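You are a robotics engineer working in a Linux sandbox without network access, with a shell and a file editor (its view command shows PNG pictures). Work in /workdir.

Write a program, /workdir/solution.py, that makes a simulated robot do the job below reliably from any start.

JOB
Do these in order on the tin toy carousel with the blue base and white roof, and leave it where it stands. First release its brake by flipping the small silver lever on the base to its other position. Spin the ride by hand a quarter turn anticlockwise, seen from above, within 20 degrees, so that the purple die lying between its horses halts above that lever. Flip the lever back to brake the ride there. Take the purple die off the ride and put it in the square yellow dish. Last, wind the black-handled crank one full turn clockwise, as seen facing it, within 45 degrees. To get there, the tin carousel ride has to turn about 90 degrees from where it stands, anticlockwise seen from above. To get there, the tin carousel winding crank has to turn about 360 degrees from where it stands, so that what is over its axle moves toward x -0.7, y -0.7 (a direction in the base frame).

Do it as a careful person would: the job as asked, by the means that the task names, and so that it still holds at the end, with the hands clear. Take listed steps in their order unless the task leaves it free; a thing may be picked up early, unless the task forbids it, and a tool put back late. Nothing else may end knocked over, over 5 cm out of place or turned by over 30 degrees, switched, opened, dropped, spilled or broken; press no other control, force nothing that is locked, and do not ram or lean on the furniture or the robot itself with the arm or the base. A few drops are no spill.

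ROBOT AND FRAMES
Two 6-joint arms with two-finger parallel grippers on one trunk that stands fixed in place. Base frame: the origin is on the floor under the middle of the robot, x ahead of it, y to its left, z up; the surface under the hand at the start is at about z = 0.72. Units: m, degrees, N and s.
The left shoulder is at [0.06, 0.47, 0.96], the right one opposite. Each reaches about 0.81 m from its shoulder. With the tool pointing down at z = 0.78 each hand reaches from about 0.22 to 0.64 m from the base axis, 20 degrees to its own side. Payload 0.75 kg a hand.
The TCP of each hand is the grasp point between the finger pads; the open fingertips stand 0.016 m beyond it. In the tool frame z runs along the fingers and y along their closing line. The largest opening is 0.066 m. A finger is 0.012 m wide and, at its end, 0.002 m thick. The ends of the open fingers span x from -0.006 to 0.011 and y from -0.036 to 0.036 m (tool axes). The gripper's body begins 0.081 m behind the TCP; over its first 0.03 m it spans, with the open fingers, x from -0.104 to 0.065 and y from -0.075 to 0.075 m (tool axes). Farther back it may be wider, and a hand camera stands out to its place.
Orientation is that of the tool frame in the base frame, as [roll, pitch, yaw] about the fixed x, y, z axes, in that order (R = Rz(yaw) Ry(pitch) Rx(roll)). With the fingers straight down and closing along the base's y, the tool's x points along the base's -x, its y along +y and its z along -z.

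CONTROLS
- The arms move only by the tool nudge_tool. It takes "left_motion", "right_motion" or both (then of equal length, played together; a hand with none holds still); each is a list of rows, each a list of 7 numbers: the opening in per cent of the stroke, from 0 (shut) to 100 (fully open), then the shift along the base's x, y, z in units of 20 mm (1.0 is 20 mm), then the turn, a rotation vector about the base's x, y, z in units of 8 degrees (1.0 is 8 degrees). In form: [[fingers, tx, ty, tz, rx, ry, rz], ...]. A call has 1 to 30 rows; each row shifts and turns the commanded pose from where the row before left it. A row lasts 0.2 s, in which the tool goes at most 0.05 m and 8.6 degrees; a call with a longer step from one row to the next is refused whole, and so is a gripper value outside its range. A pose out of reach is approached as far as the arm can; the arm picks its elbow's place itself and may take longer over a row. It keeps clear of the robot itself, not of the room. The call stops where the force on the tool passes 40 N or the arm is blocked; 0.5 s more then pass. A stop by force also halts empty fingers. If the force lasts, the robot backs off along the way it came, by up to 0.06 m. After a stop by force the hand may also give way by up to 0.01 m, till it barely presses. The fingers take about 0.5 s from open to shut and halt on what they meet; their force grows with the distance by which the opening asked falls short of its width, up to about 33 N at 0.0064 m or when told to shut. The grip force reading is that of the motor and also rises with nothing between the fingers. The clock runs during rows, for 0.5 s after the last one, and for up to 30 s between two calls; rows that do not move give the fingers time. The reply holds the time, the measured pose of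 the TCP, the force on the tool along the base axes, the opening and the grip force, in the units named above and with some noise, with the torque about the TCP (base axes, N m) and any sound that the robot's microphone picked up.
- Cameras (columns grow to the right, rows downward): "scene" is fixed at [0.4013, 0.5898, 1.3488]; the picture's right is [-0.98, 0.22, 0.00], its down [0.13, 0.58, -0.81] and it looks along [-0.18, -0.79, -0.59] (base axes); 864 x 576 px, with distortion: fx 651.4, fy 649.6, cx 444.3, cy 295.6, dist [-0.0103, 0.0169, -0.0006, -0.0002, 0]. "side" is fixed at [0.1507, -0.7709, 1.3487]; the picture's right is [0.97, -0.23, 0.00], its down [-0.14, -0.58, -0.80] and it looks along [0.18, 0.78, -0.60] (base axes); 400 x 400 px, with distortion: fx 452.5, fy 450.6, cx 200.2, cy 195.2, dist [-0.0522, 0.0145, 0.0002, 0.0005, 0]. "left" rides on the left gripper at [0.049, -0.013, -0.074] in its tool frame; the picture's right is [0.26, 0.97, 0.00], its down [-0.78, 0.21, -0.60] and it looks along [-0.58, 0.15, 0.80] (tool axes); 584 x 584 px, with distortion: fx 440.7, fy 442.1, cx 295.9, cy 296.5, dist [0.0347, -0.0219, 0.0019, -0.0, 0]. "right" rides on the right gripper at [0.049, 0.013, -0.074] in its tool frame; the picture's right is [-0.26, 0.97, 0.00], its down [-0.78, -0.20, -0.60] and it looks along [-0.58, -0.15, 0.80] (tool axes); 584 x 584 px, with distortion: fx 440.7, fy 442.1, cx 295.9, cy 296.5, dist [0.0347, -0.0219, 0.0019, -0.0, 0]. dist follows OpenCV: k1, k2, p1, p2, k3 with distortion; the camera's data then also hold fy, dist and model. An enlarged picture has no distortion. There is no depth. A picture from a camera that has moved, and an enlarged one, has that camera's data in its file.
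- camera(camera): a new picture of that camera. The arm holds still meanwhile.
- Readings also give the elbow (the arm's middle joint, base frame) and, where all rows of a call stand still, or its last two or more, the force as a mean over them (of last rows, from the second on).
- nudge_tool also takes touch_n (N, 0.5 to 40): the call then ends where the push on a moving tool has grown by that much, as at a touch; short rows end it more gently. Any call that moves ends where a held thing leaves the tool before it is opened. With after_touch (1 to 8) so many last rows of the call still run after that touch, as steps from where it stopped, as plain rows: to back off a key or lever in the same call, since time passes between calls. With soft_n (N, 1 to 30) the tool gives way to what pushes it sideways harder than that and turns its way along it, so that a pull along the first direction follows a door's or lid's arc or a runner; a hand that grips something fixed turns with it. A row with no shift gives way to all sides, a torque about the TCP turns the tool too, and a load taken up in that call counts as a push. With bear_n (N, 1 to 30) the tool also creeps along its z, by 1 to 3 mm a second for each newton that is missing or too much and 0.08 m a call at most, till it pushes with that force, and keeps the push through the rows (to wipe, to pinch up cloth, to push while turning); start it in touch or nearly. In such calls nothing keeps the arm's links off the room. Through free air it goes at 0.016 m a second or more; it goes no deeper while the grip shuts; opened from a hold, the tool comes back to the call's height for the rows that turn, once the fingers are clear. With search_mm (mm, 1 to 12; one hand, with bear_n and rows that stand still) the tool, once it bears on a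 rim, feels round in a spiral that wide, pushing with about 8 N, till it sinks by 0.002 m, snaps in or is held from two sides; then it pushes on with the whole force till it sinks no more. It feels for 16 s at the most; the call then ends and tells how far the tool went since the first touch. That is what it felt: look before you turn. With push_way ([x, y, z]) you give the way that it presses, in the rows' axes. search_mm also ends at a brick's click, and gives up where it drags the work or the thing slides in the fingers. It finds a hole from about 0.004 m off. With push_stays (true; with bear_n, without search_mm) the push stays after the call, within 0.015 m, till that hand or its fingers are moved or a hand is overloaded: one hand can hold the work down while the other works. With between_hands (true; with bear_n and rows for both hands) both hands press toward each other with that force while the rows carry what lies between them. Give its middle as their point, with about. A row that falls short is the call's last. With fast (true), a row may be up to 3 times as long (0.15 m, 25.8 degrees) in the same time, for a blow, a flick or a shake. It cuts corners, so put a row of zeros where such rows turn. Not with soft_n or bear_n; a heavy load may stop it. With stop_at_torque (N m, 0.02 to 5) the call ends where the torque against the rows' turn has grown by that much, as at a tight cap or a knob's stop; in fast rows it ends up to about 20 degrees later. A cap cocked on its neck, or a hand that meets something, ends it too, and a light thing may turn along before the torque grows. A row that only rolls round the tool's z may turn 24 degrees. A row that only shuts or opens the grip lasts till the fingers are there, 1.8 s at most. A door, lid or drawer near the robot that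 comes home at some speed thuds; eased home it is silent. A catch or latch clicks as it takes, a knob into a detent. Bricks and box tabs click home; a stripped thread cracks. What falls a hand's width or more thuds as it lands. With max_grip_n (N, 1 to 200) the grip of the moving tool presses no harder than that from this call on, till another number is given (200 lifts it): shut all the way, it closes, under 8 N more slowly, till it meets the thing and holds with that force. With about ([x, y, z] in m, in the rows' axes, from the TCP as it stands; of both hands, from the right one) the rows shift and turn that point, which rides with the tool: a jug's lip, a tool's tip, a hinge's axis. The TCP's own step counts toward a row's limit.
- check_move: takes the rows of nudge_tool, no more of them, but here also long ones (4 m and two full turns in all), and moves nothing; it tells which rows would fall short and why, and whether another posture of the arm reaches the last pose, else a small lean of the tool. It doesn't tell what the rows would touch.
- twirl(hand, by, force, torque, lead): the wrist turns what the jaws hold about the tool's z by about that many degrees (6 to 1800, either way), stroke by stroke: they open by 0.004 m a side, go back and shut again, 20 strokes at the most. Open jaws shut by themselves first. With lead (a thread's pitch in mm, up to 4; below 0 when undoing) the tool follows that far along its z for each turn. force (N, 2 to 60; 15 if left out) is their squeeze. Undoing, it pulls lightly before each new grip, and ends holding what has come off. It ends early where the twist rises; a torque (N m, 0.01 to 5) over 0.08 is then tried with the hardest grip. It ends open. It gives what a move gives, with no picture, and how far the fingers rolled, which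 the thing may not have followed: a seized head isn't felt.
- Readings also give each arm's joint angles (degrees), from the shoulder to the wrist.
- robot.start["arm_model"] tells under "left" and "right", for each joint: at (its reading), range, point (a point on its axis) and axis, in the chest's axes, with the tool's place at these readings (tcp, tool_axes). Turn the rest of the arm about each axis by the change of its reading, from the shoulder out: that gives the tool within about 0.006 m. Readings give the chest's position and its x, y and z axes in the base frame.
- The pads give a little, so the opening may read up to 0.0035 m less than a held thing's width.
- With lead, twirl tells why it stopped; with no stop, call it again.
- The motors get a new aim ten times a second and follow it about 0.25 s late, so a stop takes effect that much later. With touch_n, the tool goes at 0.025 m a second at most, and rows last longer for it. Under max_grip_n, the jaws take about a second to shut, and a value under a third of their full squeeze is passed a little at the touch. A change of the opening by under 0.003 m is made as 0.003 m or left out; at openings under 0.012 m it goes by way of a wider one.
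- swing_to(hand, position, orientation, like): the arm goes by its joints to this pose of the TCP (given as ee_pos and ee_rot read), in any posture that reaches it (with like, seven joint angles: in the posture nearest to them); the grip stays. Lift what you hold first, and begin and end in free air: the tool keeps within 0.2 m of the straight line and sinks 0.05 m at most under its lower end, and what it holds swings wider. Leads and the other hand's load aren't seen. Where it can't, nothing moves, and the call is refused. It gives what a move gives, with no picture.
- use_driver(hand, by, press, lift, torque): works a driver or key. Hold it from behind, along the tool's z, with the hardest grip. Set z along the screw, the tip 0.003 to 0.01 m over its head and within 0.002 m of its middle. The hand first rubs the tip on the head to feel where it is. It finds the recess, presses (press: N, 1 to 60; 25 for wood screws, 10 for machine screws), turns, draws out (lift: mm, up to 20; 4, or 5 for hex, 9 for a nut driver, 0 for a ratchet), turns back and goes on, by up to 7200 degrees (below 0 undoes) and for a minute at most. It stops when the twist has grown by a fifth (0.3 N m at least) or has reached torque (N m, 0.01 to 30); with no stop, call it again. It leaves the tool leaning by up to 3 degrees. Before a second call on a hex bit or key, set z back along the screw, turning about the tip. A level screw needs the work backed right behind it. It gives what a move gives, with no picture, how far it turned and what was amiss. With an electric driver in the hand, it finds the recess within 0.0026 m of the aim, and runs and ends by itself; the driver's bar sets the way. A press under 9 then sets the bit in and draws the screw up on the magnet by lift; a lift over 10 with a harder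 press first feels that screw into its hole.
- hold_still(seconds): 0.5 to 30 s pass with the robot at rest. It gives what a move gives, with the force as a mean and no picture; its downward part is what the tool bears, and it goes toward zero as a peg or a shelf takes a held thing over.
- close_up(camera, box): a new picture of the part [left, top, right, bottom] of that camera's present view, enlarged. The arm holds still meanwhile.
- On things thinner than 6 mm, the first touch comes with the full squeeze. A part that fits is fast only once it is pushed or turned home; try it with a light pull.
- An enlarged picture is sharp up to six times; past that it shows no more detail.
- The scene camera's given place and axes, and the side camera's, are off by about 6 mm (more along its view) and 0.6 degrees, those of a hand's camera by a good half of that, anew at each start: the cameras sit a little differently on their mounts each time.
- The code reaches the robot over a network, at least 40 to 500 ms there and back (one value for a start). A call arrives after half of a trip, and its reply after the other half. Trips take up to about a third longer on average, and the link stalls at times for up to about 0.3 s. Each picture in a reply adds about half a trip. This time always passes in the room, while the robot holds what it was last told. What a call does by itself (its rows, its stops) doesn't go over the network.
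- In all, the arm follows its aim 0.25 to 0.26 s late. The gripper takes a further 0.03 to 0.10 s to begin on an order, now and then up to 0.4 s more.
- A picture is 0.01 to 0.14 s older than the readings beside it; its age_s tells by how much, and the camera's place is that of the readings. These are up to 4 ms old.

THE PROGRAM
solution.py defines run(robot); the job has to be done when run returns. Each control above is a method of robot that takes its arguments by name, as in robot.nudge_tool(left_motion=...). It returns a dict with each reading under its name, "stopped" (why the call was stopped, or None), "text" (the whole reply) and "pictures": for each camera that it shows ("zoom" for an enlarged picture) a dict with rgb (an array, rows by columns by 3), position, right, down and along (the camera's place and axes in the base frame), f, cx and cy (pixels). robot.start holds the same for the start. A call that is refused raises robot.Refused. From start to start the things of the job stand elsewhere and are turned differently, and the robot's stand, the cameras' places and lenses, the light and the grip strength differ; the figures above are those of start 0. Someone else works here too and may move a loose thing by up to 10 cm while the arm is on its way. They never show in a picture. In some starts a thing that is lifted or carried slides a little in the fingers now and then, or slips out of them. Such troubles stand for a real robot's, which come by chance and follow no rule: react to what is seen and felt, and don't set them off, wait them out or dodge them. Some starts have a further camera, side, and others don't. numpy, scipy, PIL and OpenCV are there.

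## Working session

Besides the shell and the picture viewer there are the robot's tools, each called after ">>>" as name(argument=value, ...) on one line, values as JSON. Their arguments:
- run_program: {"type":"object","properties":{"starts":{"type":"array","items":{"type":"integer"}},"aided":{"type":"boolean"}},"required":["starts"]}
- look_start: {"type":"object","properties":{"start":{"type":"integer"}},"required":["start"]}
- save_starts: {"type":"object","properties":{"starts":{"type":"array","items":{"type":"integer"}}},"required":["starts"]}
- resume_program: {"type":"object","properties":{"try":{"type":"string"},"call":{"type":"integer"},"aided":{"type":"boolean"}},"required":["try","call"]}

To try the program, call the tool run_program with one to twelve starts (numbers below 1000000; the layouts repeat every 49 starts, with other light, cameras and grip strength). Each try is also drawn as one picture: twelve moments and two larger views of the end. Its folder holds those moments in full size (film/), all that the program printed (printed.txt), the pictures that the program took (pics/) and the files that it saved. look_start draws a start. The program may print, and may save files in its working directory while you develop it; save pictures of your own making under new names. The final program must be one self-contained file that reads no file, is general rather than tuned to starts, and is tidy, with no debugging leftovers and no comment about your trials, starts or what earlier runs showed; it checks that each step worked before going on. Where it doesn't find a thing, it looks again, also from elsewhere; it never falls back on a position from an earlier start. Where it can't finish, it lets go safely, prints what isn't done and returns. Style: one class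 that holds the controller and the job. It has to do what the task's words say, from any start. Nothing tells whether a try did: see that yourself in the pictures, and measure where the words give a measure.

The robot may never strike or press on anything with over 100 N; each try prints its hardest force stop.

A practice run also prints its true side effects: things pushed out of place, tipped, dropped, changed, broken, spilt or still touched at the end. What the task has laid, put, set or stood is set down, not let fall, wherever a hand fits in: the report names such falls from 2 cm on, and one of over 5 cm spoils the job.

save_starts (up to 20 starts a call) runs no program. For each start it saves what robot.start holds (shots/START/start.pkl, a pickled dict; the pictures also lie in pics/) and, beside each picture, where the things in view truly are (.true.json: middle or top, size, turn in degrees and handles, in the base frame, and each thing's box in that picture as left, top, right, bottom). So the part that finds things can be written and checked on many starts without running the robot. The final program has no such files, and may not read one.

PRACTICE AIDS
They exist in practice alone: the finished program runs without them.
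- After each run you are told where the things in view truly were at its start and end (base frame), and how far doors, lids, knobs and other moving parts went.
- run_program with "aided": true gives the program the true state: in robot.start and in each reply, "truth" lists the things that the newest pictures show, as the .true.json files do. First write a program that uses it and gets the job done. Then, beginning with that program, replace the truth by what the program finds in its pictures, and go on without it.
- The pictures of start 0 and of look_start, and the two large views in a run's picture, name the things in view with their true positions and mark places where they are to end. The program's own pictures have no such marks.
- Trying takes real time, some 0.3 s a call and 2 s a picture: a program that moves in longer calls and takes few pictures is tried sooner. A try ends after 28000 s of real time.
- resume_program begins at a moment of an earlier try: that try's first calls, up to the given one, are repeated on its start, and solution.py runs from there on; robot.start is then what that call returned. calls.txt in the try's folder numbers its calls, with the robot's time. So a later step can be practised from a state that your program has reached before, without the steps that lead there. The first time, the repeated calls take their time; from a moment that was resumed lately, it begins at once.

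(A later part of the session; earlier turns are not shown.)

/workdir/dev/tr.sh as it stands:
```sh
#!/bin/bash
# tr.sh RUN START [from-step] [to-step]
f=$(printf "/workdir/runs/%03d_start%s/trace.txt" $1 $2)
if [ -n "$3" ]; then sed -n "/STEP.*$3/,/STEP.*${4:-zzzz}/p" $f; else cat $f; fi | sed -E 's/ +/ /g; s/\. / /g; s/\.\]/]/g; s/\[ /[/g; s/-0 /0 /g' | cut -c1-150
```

```bash
cd /workdir/dev; ./tr.sh 55 507 putting | head -150; ls /workdir /workdir/bak /workdir/src; wc -l /workdir/src/*.py
```

```text
STEP 90 putting the die in the dish
 dish none 91
 overlap 92 True 479/517
 dish 92 [-134.2 -410.4 0 ] T [-134 -391 12]
 plan r 107 0.0s [] merit 110.0 score 108.7 q [58 26 96 -41 85 -115]
 overlap 95 True 522/524
 dish 95 [-130.8 -393.4 0 ] T [-134 -391 12]
 plan r 30 0.0s [] merit 93.0 score 91.7 q [92 36 93 -78 79 -17]
 look 98 r m 0.95 h 312 jump [0.2 0.3 -0.4] 0.2 ride 89.8 crank -2 yaw -0.8 | T lev 0 ride 89.6 crank 0 c [0.521, 0.05] y 0
 parts lever -25 [1.85 0.48] ride 0.63/0.40 [9.3 0 -5 -1 ]
 look 99 r m 0.95 h 310 jump [0 0 0] 0.0 ride 89.7 crank -2 yaw -0.8 | T lev 0 ride 89.6 crank 0 c [0.521, 0.05] y 0
 die 99 [-24.3 -10.4 122.8] yaw 32 sc 0.88 T [-24 -9 123] yaw 36
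 die 100 [-25.1 -10 122.8] yaw 34 sc 0.78 T [-24 -9 123] yaw 36
 dish none 99
 plan r 13 0.1s None
 plan l 13 0.0s [-9.2523 19 5 1.8 5.0858 -2.7565] merit -29.9 score -32.1 q [70 27 110 -98 56 -46]
 grip 103 l F [1 1 -10] w 26.9 g 0
 look 107 l m 0.82 h 151 jump [-1.5 -1.3 -0.8] 0.2 ride 90.0 crank -2 yaw -0.7 | T lev 0 ride 89.6 crank 0 c [0.521, 0.05] y 0
 die 107 [-23.3 -10.5 122.8] yaw 37 sc 0.94 T [-24 -9 123] yaw 36
 glide 107 108 l err [0.1 0.5 -1.8] F [-8 13 7] w 26.9 g 0 | T lev 0 ride 89.6 crank 0 c [0.521, 0.05] y 0
 look 109 l m 0.85 h 101 jump [-0.2 -0.5 -0.5] 0.2 ride 90.3 crank -2 yaw -0.7 | T lev 0 ride 89.6 crank 0 c [0.521, 0.05] y 0
 die 109 [-24.5 -10.2 122.8] yaw 37 sc 0.89 T [-24 -9 123] yaw 36
 glide 109 113 l err [0 0.1 -1 ] F [-3 5 -4] w 26.9 g 0 | T lev 0 ride 89.6 crank 0 c [0.521, 0.05] y 0
 look 114 l m 0.94 h 61 jump [-0.7 -0.5 -0.3] 0.1 ride 90.1 crank -2 yaw -0.7 | T lev 0 ride 89.6 crank 0 c [0.521, 0.05] y 0
 die 114 [-25 -10.6 122.8] yaw 38 sc 0.78 T [-24 -9 123] yaw 36
 glide 114 116 l err [-2.2 -2.8 -0.3] F [-12 14 7] w 26.6 g 0 | T lev 0 ride 94.7 crank 0 c [0.521, 0.05] y 0
 look 117 l m 0.90 h 55 jump [-0.5 -0.3 0.1] 0.1 ride 93.4 crank -2 yaw -0.6 | T lev 0 ride 94.7 crank 0 c [0.521, 0.05] y 0
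 die 117 [-22.1 -13.7 122.8] yaw 37 sc 0.72 T [-22 -13 123] yaw 38
 glide 117 119 l err [-2.6 -2 0 ] F [-17 17 9] w 26.6 g 0 | T lev 0 ride 95.4 crank 0 c [0.523, 0.049] y 0
 grip 120 l F [-7 12 7] w 0.0 g 26
 grip 121 l F [-10 16 7] w 24.3 g 0
SETBACK 123 <run_path>.Unfinished: the die isn't in the fingers
STEP 123 putting the die in the dish
 plan r 30 0.0s [] merit 90.4 score 88.4 q [92 36 93 -78 79 -17]
 look 130 r m 0.92 h 310 jump [11.4 -9.4 -0.3] 1.0 ride 92.0 crank -2 yaw -1.4 | T lev 0 ride 91.4 crank 0 c [0.51, 0.058] y 0
 parts lever -25 [1.8 0.2] ride 0.62/0.40 [9.2 0 -5.2 -1.2]
 look 131 r m 0.92 h 310 jump [0.1 -0.1 0 ] 0.0 ride 91.9 crank -2 yaw -1.4 | T lev 0 ride 91.4 crank 0 c [0.51, 0.058] y 0
 die 131 [-10.8 -28.1 122.8] yaw 45 sc 0.46 T [-11 -28 123] yaw 50
 die 132 [-11.5 -21.7 122.8] yaw 14 sc 0.38 T [-11 -28 123] yaw 50
 dish none 131
 plan r 5 0.0s [97.9282 19 5 1.8 6.3947 -5.5705] merit -101.2 score -106.6 q [22 45 74 80 68 65]
 plan l 5 0.0s None
 grip 135 r F [11 5 9] w 23.0 g 0
 look 139 r m 0.90 h 155 jump [1.7 1.8 1 ] 0.1 ride 92.2 crank -2 yaw -1.6 | T lev 0 ride 91.4 crank 0 c [0.51, 0.058] y 0
 die 139 [-10.8 -27.8 122.8] yaw 50 sc 0.87 T [-11 -28 123] yaw 51
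 glide 139 141 r err [0.2 -0.5 -1.7] F [-2 -2 -6] w 23.0 g 0 | T lev 0 ride 91.4 crank 0 c [0.51, 0.058] y 0
 look 142 r m 0.88 h 135 jump [0.2 0 -0.3] 0.2 ride 92.0 crank -2 yaw -1.6 | T lev 0 ride 91.4 crank 0 c [0.51, 0.058] y 0
 die 142 [-10.9 -27.7 122.8] yaw 50 sc 0.90 T [-11 -28 123] yaw 51
 glide 142 146 r err [0.4 0.2 0.4] F [-19 -13 6] w 23.0 g 0 | T lev 0 ride 91.4 crank 0 c [0.51, 0.058] y 0
 look 147 r m 0.87 h 65 jump [-0.5 0.2 -0.9] 0.2 ride 92.5 crank -2 yaw -1.6 | T lev 0 ride 91.4 crank 0 c [0.51, 0.058] y 0
 die 147 [-10.8 -28.8 122.8] yaw 49 sc 0.73 T [-11 -28 123] yaw 51
 glide 147 148 r err [1.3 -0.4 1.4] F [-13 -11 6] w 22.7 g 0 | T lev 0 ride 91.3 crank 0 c [0.51, 0.058] y 0
 look 149 r m 0.79 h 67 jump [0 -0.3 -0.1] 0.1 ride 92.5 crank -2 yaw -1.6 | T lev 0 ride 91.3 crank 0 c [0.51, 0.058] y 0
 die 149 [-11 -28.6 122.8] yaw 53 sc 0.42 T [-11 -27 123] yaw 51
 glide 149 151 r err [1.8 -0.5 -0.5] F [-20 -15 7] w 22.7 g 0 | T lev 0 ride 91.1 crank 0 c [0.51, 0.058] y 0
 grip 152 r F [-21 -14 6] w 0.0 g 26
 grip 153 r F [-15 -11 5] w 23.0 g 0
SETBACK 155 <run_path>.Unfinished: the die isn't in the fingers
STEP 155 putting the die in the dish
 grip 156 r F [18 8 -8] w 65.9 g 0
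 plan r 30 0.0s [] merit 96.8 score 94.6 q [86 45 50 -40 90 41]
 look 161 r m 0.94 h 307 jump [-0.1 -1 -0.1] 0.3 ride 89.8 crank -2 yaw -1.5 | T lev 0 ride 88.2 crank 0 c [0.511, 0.061] y 0
 parts lever -25 [1.6 1.6] ride 0.67/0.40 [8.5 0 -4.6 -1.7]
 look 162 r m 0.94 h 306 jump [-0.1 0 -0.1] 0.1 ride 89.5 crank -2 yaw -1.5 | T lev 0 ride 88.2 crank 0 c [0.511, 0.061] y 0
 die 162 [-13.6 -17.9 122.8] yaw 67 sc 0.77 T [-14 -18 123] yaw 59
 die 163 [-14.2 -18.2 122.8] yaw 62 sc 0.75 T [-14 -18 123] yaw 59
 dish none 162
 plan r 1 0.0s [104.5281 19 5 1.8 -5.5695 -5.8878] merit -151.0 score -164.4 q [22 53 60 75 75 71]
 plan l 1 0.0s None
 grip 166 r F [12 3 8] w 26.9 g 0
 look 171 r m 0.86 h 160 jump [1.3 0.1 0.7] 0.2 ride 89.2 crank -2 yaw -1.5 | T lev 0 ride 88.2 crank 0 c [0.511, 0.061] y 0
 die 171 [-13.6 -18.3 122.8] yaw 56 sc 0.87 T [-14 -18 123] yaw 59
 glide 171 172 r err [0.3 0.9 0.7] F [-23 -14 6] w 26.9 g 0 | T lev 0 ride 88.2 crank 0 c [0.511, 0.061] y 0
 look 173 r m 0.99 h 141 jump [-0.7 0.2 -0.8] 0.3 ride 89.3 crank -2 yaw -1.5 | T lev 0 ride 88.2 crank 0 c [0.511, 0.061] y 0
 die 173 [-14.1 -18.6 122.8] yaw 58 sc 0.84 T [-14 -18 123] yaw 59
 glide 173 177 r err [7.2 -6.2 -0.3] F [-6 -9 5] w 25.9 g 0 | T lev 0 ride 97.2 crank 0 c [0.511, 0.061] y 0
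SETBACK 177 <run_path>.Unfinished: the right hand is held back
STEP 179 putting the die in the dish
 grip 180 r F [19 10 -7] w 65.9 g 0
 plan r 30 0.0s [] merit 104.1 score 101.6 q [93 38 88 -76 81 -18]
 look 186 r m 0.92 h 307 jump [-0.6 -0.2 -1.8] 0.1 ride 90.2 crank -2 yaw -1.4 | T lev 0 ride 91.8 crank 0 c [0.511, 0.061] y 0
 parts lever -25 [1.84 0.55] ride 0.61/0.40 [9 0 -5.1 -0.9]
 look 187 r m 0.92 h 307 jump [0 0 -0.1] 0.0 ride 90.7 crank -2 yaw -1.5 | T lev 0 ride 91.8 crank 0 c [0.511, 0.061] y 0
 die 187 [-13.1 -18.7 122.8] yaw 63 sc 0.86 T [-13 -19 123] yaw 61
 die 188 [-13.7 -19.3 122.8] yaw 61 sc 0.75 T [-13 -19 123] yaw 61
 dish none 187
 plan r 0 0.0s None
 plan l 0 0.0s None
SETBACK 190 <run_path>.Unfinished: no hand gets at the die
STEP 190 putting the die in the dish
 plan r 30 0.0s [] merit 105.2 score 102.4 q [84 21 99 -63 40 153]
 look 194 r m 0.92 h 304 jump [-0.3 2.3 -0.6] 0.4 ride 91.0 crank -2 yaw -1.3 | T lev 0 ride 91.8 crank 0 c [0.511, 0.061] y 0
 parts lever -25 [1.59 1.62] ride 0.66/0.46 [8.2 0 -4.8 -0.5]
 look 195 r m 0.92 h 304 jump [-0.1 0.1 -0.1] 0.0 ride 91.2 crank -2 yaw -1.3 | T lev 0 ride 91.8 crank 0 c [0.511, 0.061] y 0
 die 195 [-12.2 -18.3 122.8] yaw 76 sc 0.66 T [-13 -19 123] yaw 61
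 die 196 [-12.1 -19.4 122.8] yaw 64 sc 0.76 T [-13 -19 123] yaw 61
 dish none 195
 plan r 0 0.0s None
 plan l 0 0.0s None
SETBACK 199 <run_path>.Unfinished: no hand gets at the die
STEP 199 putting the die in the dish
 plan r 30 0.0s [] merit 116.6 score 114.6 q [93 38 89 -77 81 -18]
 look 202 r m 0.93 h 306 jump [0.5 -0.5 -0.4] 0.7 ride 91.3 crank -2 yaw -1.5 | T lev 0 ride 91.8 crank 0 c [0.511, 0.061] y 0
 parts lever -25 [1.86 0.46] ride 0.61/0.40 [9 0 -4.8 -1.2]
 look 203 r m 0.93 h 308 jump [0 0 0] 0.0 ride 91.3 crank -2 yaw -1.6 | T lev 0 ride 91.8 crank 0 c [0.511, 0.061] y 0
 die 203 [-13.1 -18.8 122.8] yaw 61 sc 0.83 T [-13 -19 123] yaw 62
 die 204 [-13.4 -19.2 122.8] yaw 61 sc 0.75 T [-13 -19 123] yaw 62
 dish none 203
 plan r 1 0.0s None
 plan l 1 0.0s None
SETBACK 206 <run_path>.Unfinished: no hand gets at the die
/workdir:
__pycache__
bak
dev
pics
runs
shots
solution.py
src
start0

/workdir/bak:
a_geometry.py
b_vision.py
c_kin.py
d_ctrl.py
e0.py
e1.py
e10.py
e11.py
e12.py
e13.py
e2.py
e20.py
e21.py
e22.py
e4.py
e5.py
e6.py
e7.py
e8.py
e9.py
f_job.py
final_v1.py
final_v2.py
x_debug.py

/workdir/src:
a_geometry.py
b_vision.py
c_kin.py
d_ctrl.py
e0.py
e1.py
e10.py
e11.py
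e12.py
e13.py
e2.py
e20.py
e21.py
e22.py
e23.py
e24.py
e25.py
e26.py
e4.py
e5.py
e6.py
e7.py
e8.py
e9.py
f_job.py
mk.sh
mkfinal.sh
old
x_debug.py
   153 /workdir/src/a_geometry.py
   211 /workdir/src/b_vision.py
   159 /workdir/src/c_kin.py
   520 /workdir/src/d_ctrl.py
     1 /workdir/src/e0.py
     2 /workdir/src/e1.py
    24 /workdir/src/e10.py
    45 /workdir/src/e11.py
    33 /workdir/src/e12.py
    24 /workdir/src/e13.py
     3 /workdir/src/e2.py
    27 /workdir/src/e20.py
    41 /workdir/src/e21.py
    49 /workdir/src/e22.py
     8 /workdir/src/e23.py
     4 /workdir/src/e24.py
     3 /workdir/src/e25.py
    29 /workdir/src/e26.py
    22 /workdir/src/e4.py
    17 /workdir/src/e5.py
    21 /workdir/src/e6.py
    26 /workdir/src/e7.py
    12 /workdir/src/e8.py
    33 /workdir/src/e9.py
   519 /workdir/src/f_job.py
   103 /workdir/src/x_debug.py
  2089 total
```

```bash
cd /workdir/src; cat f_job.py
```

```text
    def ready(self, arm):
        """Makes sure that the arm has had a look at the whole carousel since it was last located."""
        if not (self.located and arm.calibrated):
            self.survey(arm)

    # ------------------------------------------------------------ holding the carousel

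    def steady(self, arm):
        """Presses the shut fingertips on the rim of the base: lever and crank are stiff enough to shift the toy."""
        distances, plans = self.surroundings(arm), []
        azimuths, sign = ((125, 135), -1) if arm is self.left else ((205, 215, 225), 1)
        for azimuth, aside, pitch, roll in grid(azimuths, (0, 15, 30), (35, 45), (-90, 90)):
            press = pad_pose(polar(0.122, azimuth, RIM_Z), azimuth + 180 + sign * aside, pitch, roll, 0)
            poses = [frame(polar(0.05, azimuth, 0.03)) @ press, frame(0.01 * Z) @ press, press]
            merit = min(0.02, self.hand_room(distances, poses, 0)[0]) - 0.00005 * (aside + azimuth - azimuths[0])
            plans.append(SimpleNamespace(poses=poses, opening=0.0, merit=merit))
        plan = self.choose(arm, plans)
        self.begin(arm, plan)
        self.look(arm)
        arm.way_out = plan.poses[1::-1]
        self.glide(arm, plan.poses[1], 0.003)
        self.look(arm, strict=False)
        self.glide(arm, frame(0.002 * Z) @ plan.poses[2])
        for push in (6, 10, 14, 17, 20):
            if not self.follow(arm, [plan.poses[2]], [-push * Z]):
                raise Unfinished("the press on the rim was stopped")
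            if np.linalg.norm(self.reply[f"{arm.hand}_force"]) > 27:
                break
        if np.linalg.norm((self.tool(arm) - plan.poses[2])[:3, 3]) > 0.008:
            raise Unfinished("the fingertips have missed the rim")

    # ------------------------------------------------------------ the lever

    @staticmethod
    def lever_plan(goal, heading, pitch):
        """A finger's pad lifts the lever from below; the back of the shut fingers presses it down.

        The hand is rolled till the pad lies level along the lever, so that it meets the lever's very end.
        As the push grows, the pad swivels on that end, which keeps the two from sticking.
        """
        lifts = goal > 0
        opening, aside, end = (0.04, 0.02, (-0.0275, -0.005)) if lifts else (0.0, 0.007, (-0.025, 0))
        roll = -90 - np.degrees(np.arctan(np.sin(np.radians(pitch)) / np.tan(np.radians(heading))))

        def pose(angle, gap=0.0, back=0.0, effort=0.0):
            point = apply(lever_frame(angle), (*end, -np.sign(goal) * (0.0025 + gap))) + lifts * 0.002 * X
            swivel = turn(Y, -14 * lifts * effort)
            return tool_pose(point, heading, pitch, roll) @ swivel @ frame((-PAD_X, aside, 0.012 - TIP_Z - back))

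        poses = [frame(0.04 * Z) @ pose(-goal, 0.006, 0.08), pose(-goal, 0.006, 0.035), pose(-goal, 0.006),
                 pose(goal, effort=1)]
        return SimpleNamespace(opening=opening, pose=pose, poses=poses)

    def flip_lever(self, goal):
        """Pushes the lever harder and harder until it snaps over."""
        arm, way = self.right, np.sign(goal)
        distances, plans = self.surroundings(arm, LEVER), []
        for heading, pitch in grid(range(30, 65, 5), range(23, 42, 3)):
            plan = self.lever_plan(goal, heading, pitch)
            body, tips = self.hand_room(distances, plan.poses, plan.opening)
            slant = -plan.poses[2][:3, 2] @ lever_frame(-LEVER_SWING)[:3, 2]
            plan.merit = min(body, 0.016) + min(tips, 0.008) - 0.025 * slant
            plan.name = (heading, pitch, body, tips)  # DEV
            plans.append(plan)
        plan = self.choose(arm, plans)
        self.begin(arm, plan)
        self.look(arm)
        arm.way_out = plan.poses[1::-1]
        self.glide(arm, plan.poses[1], 0.003)
        self.look(arm, strict=False)
        self.glide(arm, plan.poses[2], spacing=0.006)
        effort = 0.0
        for push in range(2, 28, 2):
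            rise = (pad_point(self.tool(arm), 0.012) - pad_point(plan.pose(0), 0.012))[2]
            angle = np.degrees(np.arcsin(np.clip(rise / 0.025, -1, 1)))
            if angle * way > 15 or "click" in self.reply.get("heard", ""):
                break
            angle, effort = np.clip(angle + 10 * way, -20, 20), np.clip((push - 4) / 12, 0, 1)
            normal = way * lever_frame(min(angle * way, 0) * way)[:3, 2]
            self.follow(arm, [plan.pose(angle, effort=effort)], [push * normal])
        self.lever = goal
        arm.way_out = [plan.pose(goal, 0.007, back, effort) for back in (0, 0.04)] + [plan.poses[0]]
        self.back_out(arm)
        self.doubt(0.003, 1.5)

    def set_lever(self, goal):
        """Tells whether the lever is seen at that angle afterwards."""
        for arm in (self.left, self.right) if goal > 0 else (self.right,):
            self.ready(arm)
        if self.lever != goal:
            if goal > 0:
                self.steady(self.left)
            self.flip_lever(goal)
            self.back_out(self.left)
            self.survey(self.right)
        return self.lever == goal

    # ------------------------------------------------------------ the ride

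    def drag_roof(self, degrees):
        """Turns the ride with the shut fingertips resting on its roof."""
        arm, radius, height = self.right, 0.095, 0.268
        middle = azimuth_of(apply(inverse(self.toy()), arm.points[1]))
        start, distances, plans = middle - degrees / 2, self.surroundings(arm), []
        for aside, pitch, roll in grid((-25, 0, 25), (25, 40, 55), (0, -90, 90, 180)):
            def pose(angle, lift=0.0, axes=(middle + 180 + aside, pitch, roll)):
                return pad_pose(polar(radius, start + angle, height + lift), *axes, 0)

            poses = [pose(0, 0.045), pose(0), pose(degrees / 2), pose(degrees), pose(degrees, 0.045)]
            merit = min(0.03, self.hand_room(distances, poses, 0)[0]) - 0.0001 * abs(pitch - 40)
            plans.append(SimpleNamespace(pose=pose, poses=poses, opening=0.0, merit=merit))
            plans[-1].name = (aside, pitch, roll)  # DEV
        plan = self.choose(arm, plans)
        self.begin(arm, plan)
        arm.way_out = [plan.poses[0]]
        self.glide(arm, plan.pose(0, 0.015), 0.004)
        self.follow(arm, [plan.pose(0, lift) for lift in (0.01, 0.005, 0, -0.004)], np.outer((0, 0, -1, -2), Z))
        tip = pad_point(self.tool(arm), 0)
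        first, turned, lift = azimuth_of(tip), 0.0, tip[2] - height - 0.001
        self.doubt(0.001, 0.5, 0.05 * abs(degrees) + 2)
        for _ in range(8):
            angles = turned + np.linspace(0.25, 1, 4) * np.clip(degrees - turned, -22, 22)
            arm.way_out = [plan.pose(angles[-1], 0.045)]
            going = self.follow(arm, [plan.pose(angle, lift) for angle in angles], [-4 * Z] * 4)
            turned = wrapped(azimuth_of(pad_point(self.tool(arm), 0)) - first)
            if not going or (degrees - turned) * np.sign(degrees) < 2.5:
                break
        self.state[self.RIDE] += turned
        arm.way_out = [frame(0.045 * Z) @ self.tool(arm)]
        self.back_out(arm)

    def turn_ride(self):
        """Tells whether the ride is seen to stand a quarter turn on. It is never turned against its brake."""
        for slack in (5, 5, 6, 8):
            self.ready(self.right)
            if abs(self.ride_goal - self.ride) > slack and self.set_lever(-self.braked):
                self.drag_roof(np.clip(self.ride_goal - self.ride, -100, 100))
                self.survey(self.right)
        return abs(self.ride_goal - self.ride) < 10

    def keep_ride(self):
        """Tells whether the ride is still seen braked at its goal; sets it right first if it has slipped."""
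        self.survey(self.right)
        if abs(self.ride_goal - self.ride) > 16 and not self.turn_ride():
            return False
        return self.set_lever(self.braked)

    # ------------------------------------------------------------ finding the die and the dish

    @staticmethod
    def on_deck(point):
        return np.hypot(*point[:2]) < RIM_R

    def on_table(self, point):
        x, y, _ = apply(inverse(self.table) @ self.toy(), point)
        return np.hypot(*point[:2]) > DRUM_R and -0.3 < x < 0.2 and -0.7 < y < 0.5

    def in_dish(self, point):
        return self.dish is not None and np.abs(apply(inverse(self.dish), point)[:2]).max() < DISH_SIDE / 2

    def table_points(self, offsets):
        """Points on the table, given by their offsets from the carousel along the base's axes."""
        return [apply(inverse(self.toy()) @ self.table, (x, y, 0)) * (1, 1, 0) for x, y in offsets]

    def spot_die(self, view, near=None):
        """The die on the ride, in the dish or on the table; with near, only within a few centimetres of that pose.

        In the dish's yellow light only its top looks purple.
        """
        for colour, height, place, screens in (("purple", DECK_Z, self.on_deck, []),
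                                               ("not yellow", DISH_FLOOR, self.in_dish, []),
                                               ("purple", 0, self.on_table, SCREEN)):
            def allowed(point, place=place):
                return place(point) and (near is None or np.linalg.norm(point - near[:3, 3]) < 0.04)

            die = spot(view, colour, DIE_CORNERS, height + DIE_SIDE / 2, allowed, screens)
            if die is not None and (colour == "purple" or self.shows_die(view, die)):
                return die
        return None

    @staticmethod
    def shows_die(view, die):
        """Tells whether the picture has some purple where the top of a die at that pose would be."""
        span = np.linspace(-0.008, 0.008, 9)
        return colour_at(view, "purple", apply(die, grid(span, span, span[-1:]))).sum() > 4

    def spot_dish(self, view):
        dish = spot(view, "yellow", DISH_CORNERS, 0, self.on_table, SCREEN, 0.4)
        return dish if dish is not None and self.shows_dish(view, dish) else None

    def shows_dish(self, view, dish):
        """Tells whether the picture is yellow just where a dish at that pose would be."""
        span = np.linspace(-0.12, 0.12, 40)
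        points = apply(dish, grid(span, span, [0]))
        held = [(None, 1.6 * DIE_CORNERS + pad_point(self.tool(arm), 0.005))
                for arm in self.arms.values() if self.holds_die(arm)]
        points = points[in_sight(view, points, SCREEN + held)]
        covered = ~in_sight(view, points, [(None, apply(dish, DISH_CORNERS))])
        yellow = colour_at(view, "yellow", points) > 0.5
        view.overlap = ((covered & yellow).sum(), (covered | yellow).sum())  # DEV
        return (covered & yellow).sum() > 0.75 * max(80, (covered | yellow).sum())

    def table_views(self, hints):
        """Pictures of the table by the hands' cameras: at the poses that are hinted at, then all around."""
        around = (-0.08, -0.34), (-0.2, -0.1), (0.08, -0.27), (-0.15, -0.48), (-0.2, 0.12), (0, 0.28)
        for place in [hint[:3, 3] * (1, 1, 0) for hint in hints if hint is not None] + self.table_points(around):
            arm = self.right if apply(self.toy(), place)[1] < 0.1 else self.left
            marks = place + grid((-0.08, 0, 0.08), (-0.08, 0, 0.08), [0])
            self.park(arm.other)
            if self.face(arm, place, 0.32, range(90, 271, 30), (55, 70), marks):
                yield self.take_view(arm.hand)

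    def ride_views(self):
        """Pictures of the gaps between the horses: the one at the front, then those at the sides."""
        yield self.survey(self.right)
        for arm, azimuth in ((self.right, 270), (self.left, 90)):
            self.ready(arm)
            self.park(arm.other)
            if self.face(arm, polar(0.05, azimuth, DECK_Z), 0.28, azimuth + np.array([-15, 0, 15]), (28, 36)):
                yield self.look(arm, strict=False)

    def find_dish(self):
        """The fixed cameras only give hints, since the carousel may hide much of the dish from them."""
        hints = [self.spot_dish(self.take_view(camera)) for camera in self.fixed_cameras[::-1]]
        for view in self.table_views(hints + [self.dish]):
            dish = self.spot_dish(view)
            if dish is not None:
                self.dish = dish
                return
        raise Unfinished("the dish isn't to be seen")

    def find_die(self):
        """Looks for the die where it was last known to be, then on the ride, then all over the table."""
        def views():
            if self.die is not None and not self.on_deck(self.die[:3, 3]):
                yield from islice(self.table_views([self.die]), 1)
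            yield from self.ride_views()
            yield from self.table_views([self.spot_die(self.take_view(camera)) for camera in self.fixed_cameras])
            yield self.survey(self.left)

        for view in views():
            die = self.spot_die(view)
            if die is not None:
                finer, dish = self.spot_die(self.close_up(view, die[:3, 3], 0.035), die), self.spot_dish(view)
                self.die, self.dish = die if finer is None else finer, self.dish if dish is None else dish
                return
        raise Unfinished("the die isn't to be seen")

    # ------------------------------------------------------------ moving the die

    @staticmethod
    def holds_die(arm):
        return arm.opening == 0 and 0.011 < arm.width < 0.028

    def die_plan(self, heading, pitch, overlap, play):
        """On the ride the hand slopes down, then goes in level between two horses; elsewhere it goes along its fingers.

        The fingers clear the die by the play, and their tips pass its nearer side corner by the overlap.
        """
        centre, slant = self.die[:3, 3], np.radians(abs(wrapped(heading - azimuth_of(self.die[:3, 0]), 90)))
        opening = np.ptp(apply(self.die, DIE_CORNERS) @ polar(1, heading + 90)) + 2 * play
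        depth = overlap - DIE_SIDE / 2 * (np.cos(slant) - np.sin(slant))
        level = max(0.016, 0.075 - np.hypot(*centre[:2]))

        def pose(back, lift=0.0):
            grasp = pad_pose(self.die[:3, 3] + lift * Z, heading, pitch, 0, depth)
            if self.on_deck(centre):
                return frame(polar(-back, heading, 0.004 + 0.08 * back + max(0, back - level))) @ grasp
            return frame(0.002 * Z) @ grasp @ frame(-back * Z)

        poses = [pose(back) for back in (level + 0.06, level + 0.03, level, 0.01, 0)] + [pose(0.006, 0.004)]
        return SimpleNamespace(opening=opening, pose=pose, poses=poses, level=level, depth=depth, slant=slant)

    def pick_plans(self, arm):
        centre, distances, plans = self.die[:3, 3], self.surroundings(arm), []
        if self.on_deck(centre):
            gap = azimuth_of(centre) - wrapped(azimuth_of(centre) - self.ride, 90)
            choices = [(heading, pitch, *grasp) for heading, pitch in grid(gap + 180 + np.arange(-39, 40, 3), (19, 23))
                       for grasp in ((0.005, 0.0018), (0.006, 0.003), (0.008, 0.0035), (0.012, 0.0045))]
        else:
            choices = grid(azimuth_of(self.die[:3, 0]) + np.arange(0, 360, 15), (50, 65, 80), [0.013], [0.009])
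        for heading, pitch, overlap, play in choices:
            plan = self.die_plan(heading, pitch, overlap, play)
            body, tips = self.hand_room(distances, plan.poses, plan.opening)
            risk = np.exp(-np.array([0.6 * body, tips, play - 0.001]) / 0.002).sum()
            plan.merit = 0.15 * overlap - 0.002 * plan.slant - 0.006 * risk
            plan.name = (wrapped(heading), pitch, overlap * 1e3, play * 1e3, body * 1e3, tips * 1e3)  # DEV
            if min(body, tips) > -0.006:
                plans.append(plan)
        return plans

    def pick_die(self):
        """Takes the die with the hand that gets at it best, and returns that arm. The right one is nearer the dish."""
        for arm in self.arms.values():
            self.park(arm)
        plans, options = self.pick_plans(self.right), []
        for arm, bonus in ((self.right, 0.006), (self.left, 0)):
            plan = self.choose(arm, plans)
            if plan:
                options.append((plan.score + bonus, arm, plan))
        if not options:
            raise Unfinished("no hand gets at the die")
        _, arm, plan = max(options, key=lambda option: option[0])
        self.ready(arm)
        self.begin(arm, plan)
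        self.near_die(arm, plan)
        self.grip(arm, 0)
        arm.depth, arm.way_out = plan.depth, [plan.pose(back, 0.004) for back in (plan.level, plan.level + 0.06)]
        if self.holds_die(arm):
            self.glide(arm, frame(0.004 * Z) @ self.tool(arm), corrections=1, shortfall=0.02)
        else:
            self.grip(arm, plan.opening)
        self.back_out(arm)
        self.doubt(0.002, 1, 3)
        if not self.holds_die(arm):
            raise Unfinished("the die isn't in the fingers")
        return arm

    def near_die(self, arm, plan):
        """Leads the fingers around the die, aiming anew at each stop. The horses may halt the last stretch early."""
        planned, stops = self.die, ((max(plan.level, 0.04), 0.003), (0.016, 0.0015), (0, 0.003), (0, 0.002))
        arm.way_out = [plan.poses[0]]
        for stop, (back, tolerance) in enumerate(stops):
            self.doubt(ride=1.5)
            view = self.look(arm, strict=stop == 0) if self.on_deck(planned[:3, 3]) else self.take_view(arm.hand)
            die = self.spot_die(view, self.die)
            gone = die is None and (stop == 0 or not self.shows_die(view, self.die))
            self.die = self.die if die is None else die
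            if gone or np.linalg.norm((self.die - planned)[:3, 3]) > 0.015:
                raise Unfinished("the die isn't where it was")
            if back > 0:
                self.glide(arm, plan.pose(back), tolerance, 0.006)
                arm.way_out = [plan.pose(plan.level), plan.poses[0]]
            else:
                self.glide(arm, plan.pose(0), tolerance, 0.004, corrections=1, shortfall=0.01)

    def carry(self, arm, points):
        """Takes the die to just above one of the points and returns the plan to set it down; None if out of reach.

        It goes low around the carousel and far from the table's front edge if it can, in case the die slips out.
        """
        start, distances, plans = self.tool(arm), self.surroundings(arm), []
        for point in points:
            for heading, pitch in grid(range(-180, 180, 20), (45, 55, 70, 85)):
                pose = pad_pose(point + (0, 0, DIE_SIDE * 0.9), heading, pitch, 0, arm.depth)
                poses = [frame(0.06 * Z) @ pose, pose]
                body = self.hand_room(distances, poses, 0.035)[0]
                if body > 0.006 and postures(arm, self.toy() @ pose):
                    merit = min(body, 0.025) + 0.1 * point[0] - 0.004 * np.linalg.norm(step_between(start, pose)[3:])
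                    plans.append(SimpleNamespace(poses=poses, opening=0, merit=merit))
                    plans[-1].name = (heading, pitch, body)  # DEV
        for plan in sorted(plans, key=lambda plan: -plan.merit)[:30]:
            for berth, haste in grid((0.175, 0.2, 0.225), (2, 1)):
                poses = around(start, plan.poses[0], berth, haste)
                if self.can_follow(arm, poses):
                    self.note('carry', *plan.name, berth * 100, haste)  # DEV
                    if not self.follow(arm, poses):
                        raise Unfinished(f"the {arm.hand} hand was stopped")
                    return plan
        plan = self.choose(arm, plans)
        if plan:
            self.begin(arm, plan)
        return plan

    def set_down(self, arm, plan):
        """Lowers the die from the plan's first pose and lets go of it."""
        arm.way_out = [plan.poses[0]]
        self.follow(arm, straight(self.tool(arm), frame(0.008 * Z) @ plan.poses[1]))
        self.follow(arm, straight(self.tool(arm), plan.poses[1], 0.004))
        self.die = frame(pad_point(self.tool(arm), arm.depth))
        self.grip(arm, min(arm.width + 0.016, 0.04))
        self.back_out(arm)

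    def lay_aside(self, arm):
        """Lays the die on the table next to the carousel's front, where both hands reach it."""
        points = self.table_points(((-0.14, -0.18), (-0.17, -0.14), (-0.2, -0.09), (-0.21, 0.06)))
        plan = self.carry(arm, np.compress(self.dish_distance(points) > 0.03, points, 0))
        if plan is None:
            raise Unfinished("there is no place to lay the die")
        self.set_down(arm, plan)

    def deliver_die(self, arm):
        """Sets the die down in the dish, or for the other hand to take if the dish is out of reach."""
        for _ in range(4):
            plan = self.carry(arm, [apply(self.dish, DISH_FLOOR * Z)])
            if plan is None:
                return self.lay_aside(arm)
            if not self.holds_die(arm):
                self.die = frame(pad_point(self.tool(arm), 0) * (1, 1, 0))
                raise Unfinished("the die has slipped out")
            if self.shows_dish(self.take_view(arm.hand), self.dish):
                return self.set_down(arm, plan)
            self.find_dish()
        raise Unfinished("the dish isn't under the hand")

    def move_die(self):
        """Tells whether the die is seen to lie in the dish."""
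        for arm in self.arms.values():
            if self.holds_die(arm):
                self.deliver_die(arm)
        if self.dish is None:
            self.find_dish()
        for _ in range(3):
            self.find_die()
            if self.in_dish(self.die[:3, 3]):
                return True
            self.deliver_die(self.pick_die())
        return False

    # ------------------------------------------------------------ the crank

    def plan_stroke(self, arm, rest):
        """A part of the turn. The handle doesn't spin on its crank, so the hand turns with it about the axle."""
        distances, plans, start = self.surroundings(arm, CRANK), [], self.crank
        for sweep, lean, pitch in grid(np.unique(np.minimum((30, 45, 60), rest)), range(-65, 16, 10), (50, 60, 70)):
            grasp = pad_pose((0.173, 0, -CRANK_THROW), 180, pitch, 0, 0.01)
            grasp[:3, :3] = turn(X, start - lean)[:3, :3] @ grasp[:3, :3]

            def pose(angle, back=0.0, grasp=grasp):
                return crank_frame(angle) @ grasp @ frame(-back * Z)

            end = start + sweep
            poses = [pose(start, 0.06), pose(start), pose((start + end) / 2), pose(end), pose(end, 0.04)]
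            body, tips = self.hand_room(distances, poses, 0.032)
            opening = 0.032 + 2 * np.clip(tips - 0.006, 0, 0.004)
            merit = min(body, 0.015) + 2 * min(tips, 0.003) + 0.0001 * sweep
            plans.append(SimpleNamespace(pose=pose, poses=poses, opening=opening, merit=merit, end=end))
            plans[-1].name = (sweep, lean, pitch, body, tips)  # DEV
        return self.choose(arm, plans)

    def stroke(self, arm, plan):
        """Grips the handle and leads it on. Where it lags behind, the next stroke pushes harder."""
        self.begin(arm, plan)
        arm.way_out = [plan.poses[0]]
        self.glide(arm, plan.pose(self.crank, 0.035), 0.004)
        self.look(arm, strict=False)
        self.glide(arm, plan.pose(self.crank), 0.003, 0.006)
        try:
            self.grip(arm, 0)
            if not 0.015 < arm.width < 0.025:
                raise Unfinished("the handle isn't in the fingers")
            grasp, end = inverse(crank_frame(self.crank)) @ self.tool(arm), max(plan.end, self.crank + 8)
            cranks = [crank_frame(angle) for angle in np.linspace(self.crank, end, 9)[1:]]
            done = self.follow(arm, [crank @ grasp for crank in cranks],
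                               [-self.crank_push * crank[:3, 1] for crank in cranks])
            handles = (pad_point(pose, 0.01) * (0, 1, 1) for pose in (grasp, inverse(cranks[-1]) @ self.tool(arm)))
            lag = np.degrees(signed_angle(*handles, X))
            self.state[self.CRANK] = end - lag
            self.crank_push = min(20, self.crank_push + 4 * (lag > 10))
            self.note('crank', lag)  # DEV
            if not done:
                raise Unfinished("the stroke was stopped")
        finally:
            self.doubt(0.001, 0.5, 0.3, 6)
            self.grip(arm, plan.opening)
            arm.way_out = [self.tool(arm) @ frame(-0.045 * Z)]
        self.back_out(arm)

    def wind_crank(self):
        """Tells whether the crank is seen to stand one turn on."""
        for arm in (self.right, self.left):
            self.ready(arm)
        if self.crank_goal - self.crank > 20:
            self.steady(self.right)
            for _ in range(14):
                if self.crank_goal - self.crank > 12:
                    self.stroke(self.left, self.plan_stroke(self.left, self.crank_goal - self.crank))
            self.back_out(self.right)
            self.survey(self.left)
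        return abs(self.crank_goal - self.crank) <= 20

    # ------------------------------------------------------------ the job

    def inspect(self):
        """Notes how the carousel stands before anything is done."""
        self.survey(self.left)
        self.survey(self.right)
        self.table = frame(self.toy()[:3, 3])
        self.braked, self.ride_goal, self.crank_goal = self.lever, self.ride + 90, self.crank + 360
        return True

    def run(self):
        steps = [("finding the carousel", self.inspect),
                 ("releasing the brake", lambda: self.set_lever(-self.braked)),
                 ("turning the ride", self.turn_ride),
                 ("braking the ride", lambda: self.set_lever(self.braked)),
                 ("putting the die in the dish", self.move_die),
                 ("checking the ride", self.keep_ride),
                 ("winding the crank", self.wind_crank),
                 ("checking the ride again", self.keep_ride)]
        while steps and self.setbacks < 6:
            name, step = steps[0]
            try:
                self.note('step', name)  # DEV
                if not step():
                    raise Unfinished("it hasn't come out right")
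                steps, self.setbacks = steps[1:], 0
            except (Unfinished, self.robot.Refused) as problem:
                print(f"Setback in {name}: {problem}")
                self.setbacks += 1
                self.recover()
        self.finish()
        print("Not done: " + ", ".join(name for name, _ in steps) if steps else "The job is done.")

    def recover(self):
        for arm in self.arms.values():
            self.back_out(arm)
            arm.calibrated = False
        self.doubt(0.005, 2)

    def finish(self):
        """Lays down what is still held and takes both hands clear."""
        for arm in self.arms.values():
            for action in ([self.lay_aside] if self.holds_die(arm) else []) + [self.park]:
                try:
                    action(arm)
                except (Unfinished, self.robot.Refused) as problem:
                    print(f"While clearing away: {problem}")
    def note(self, *words): pass  # DEV
```

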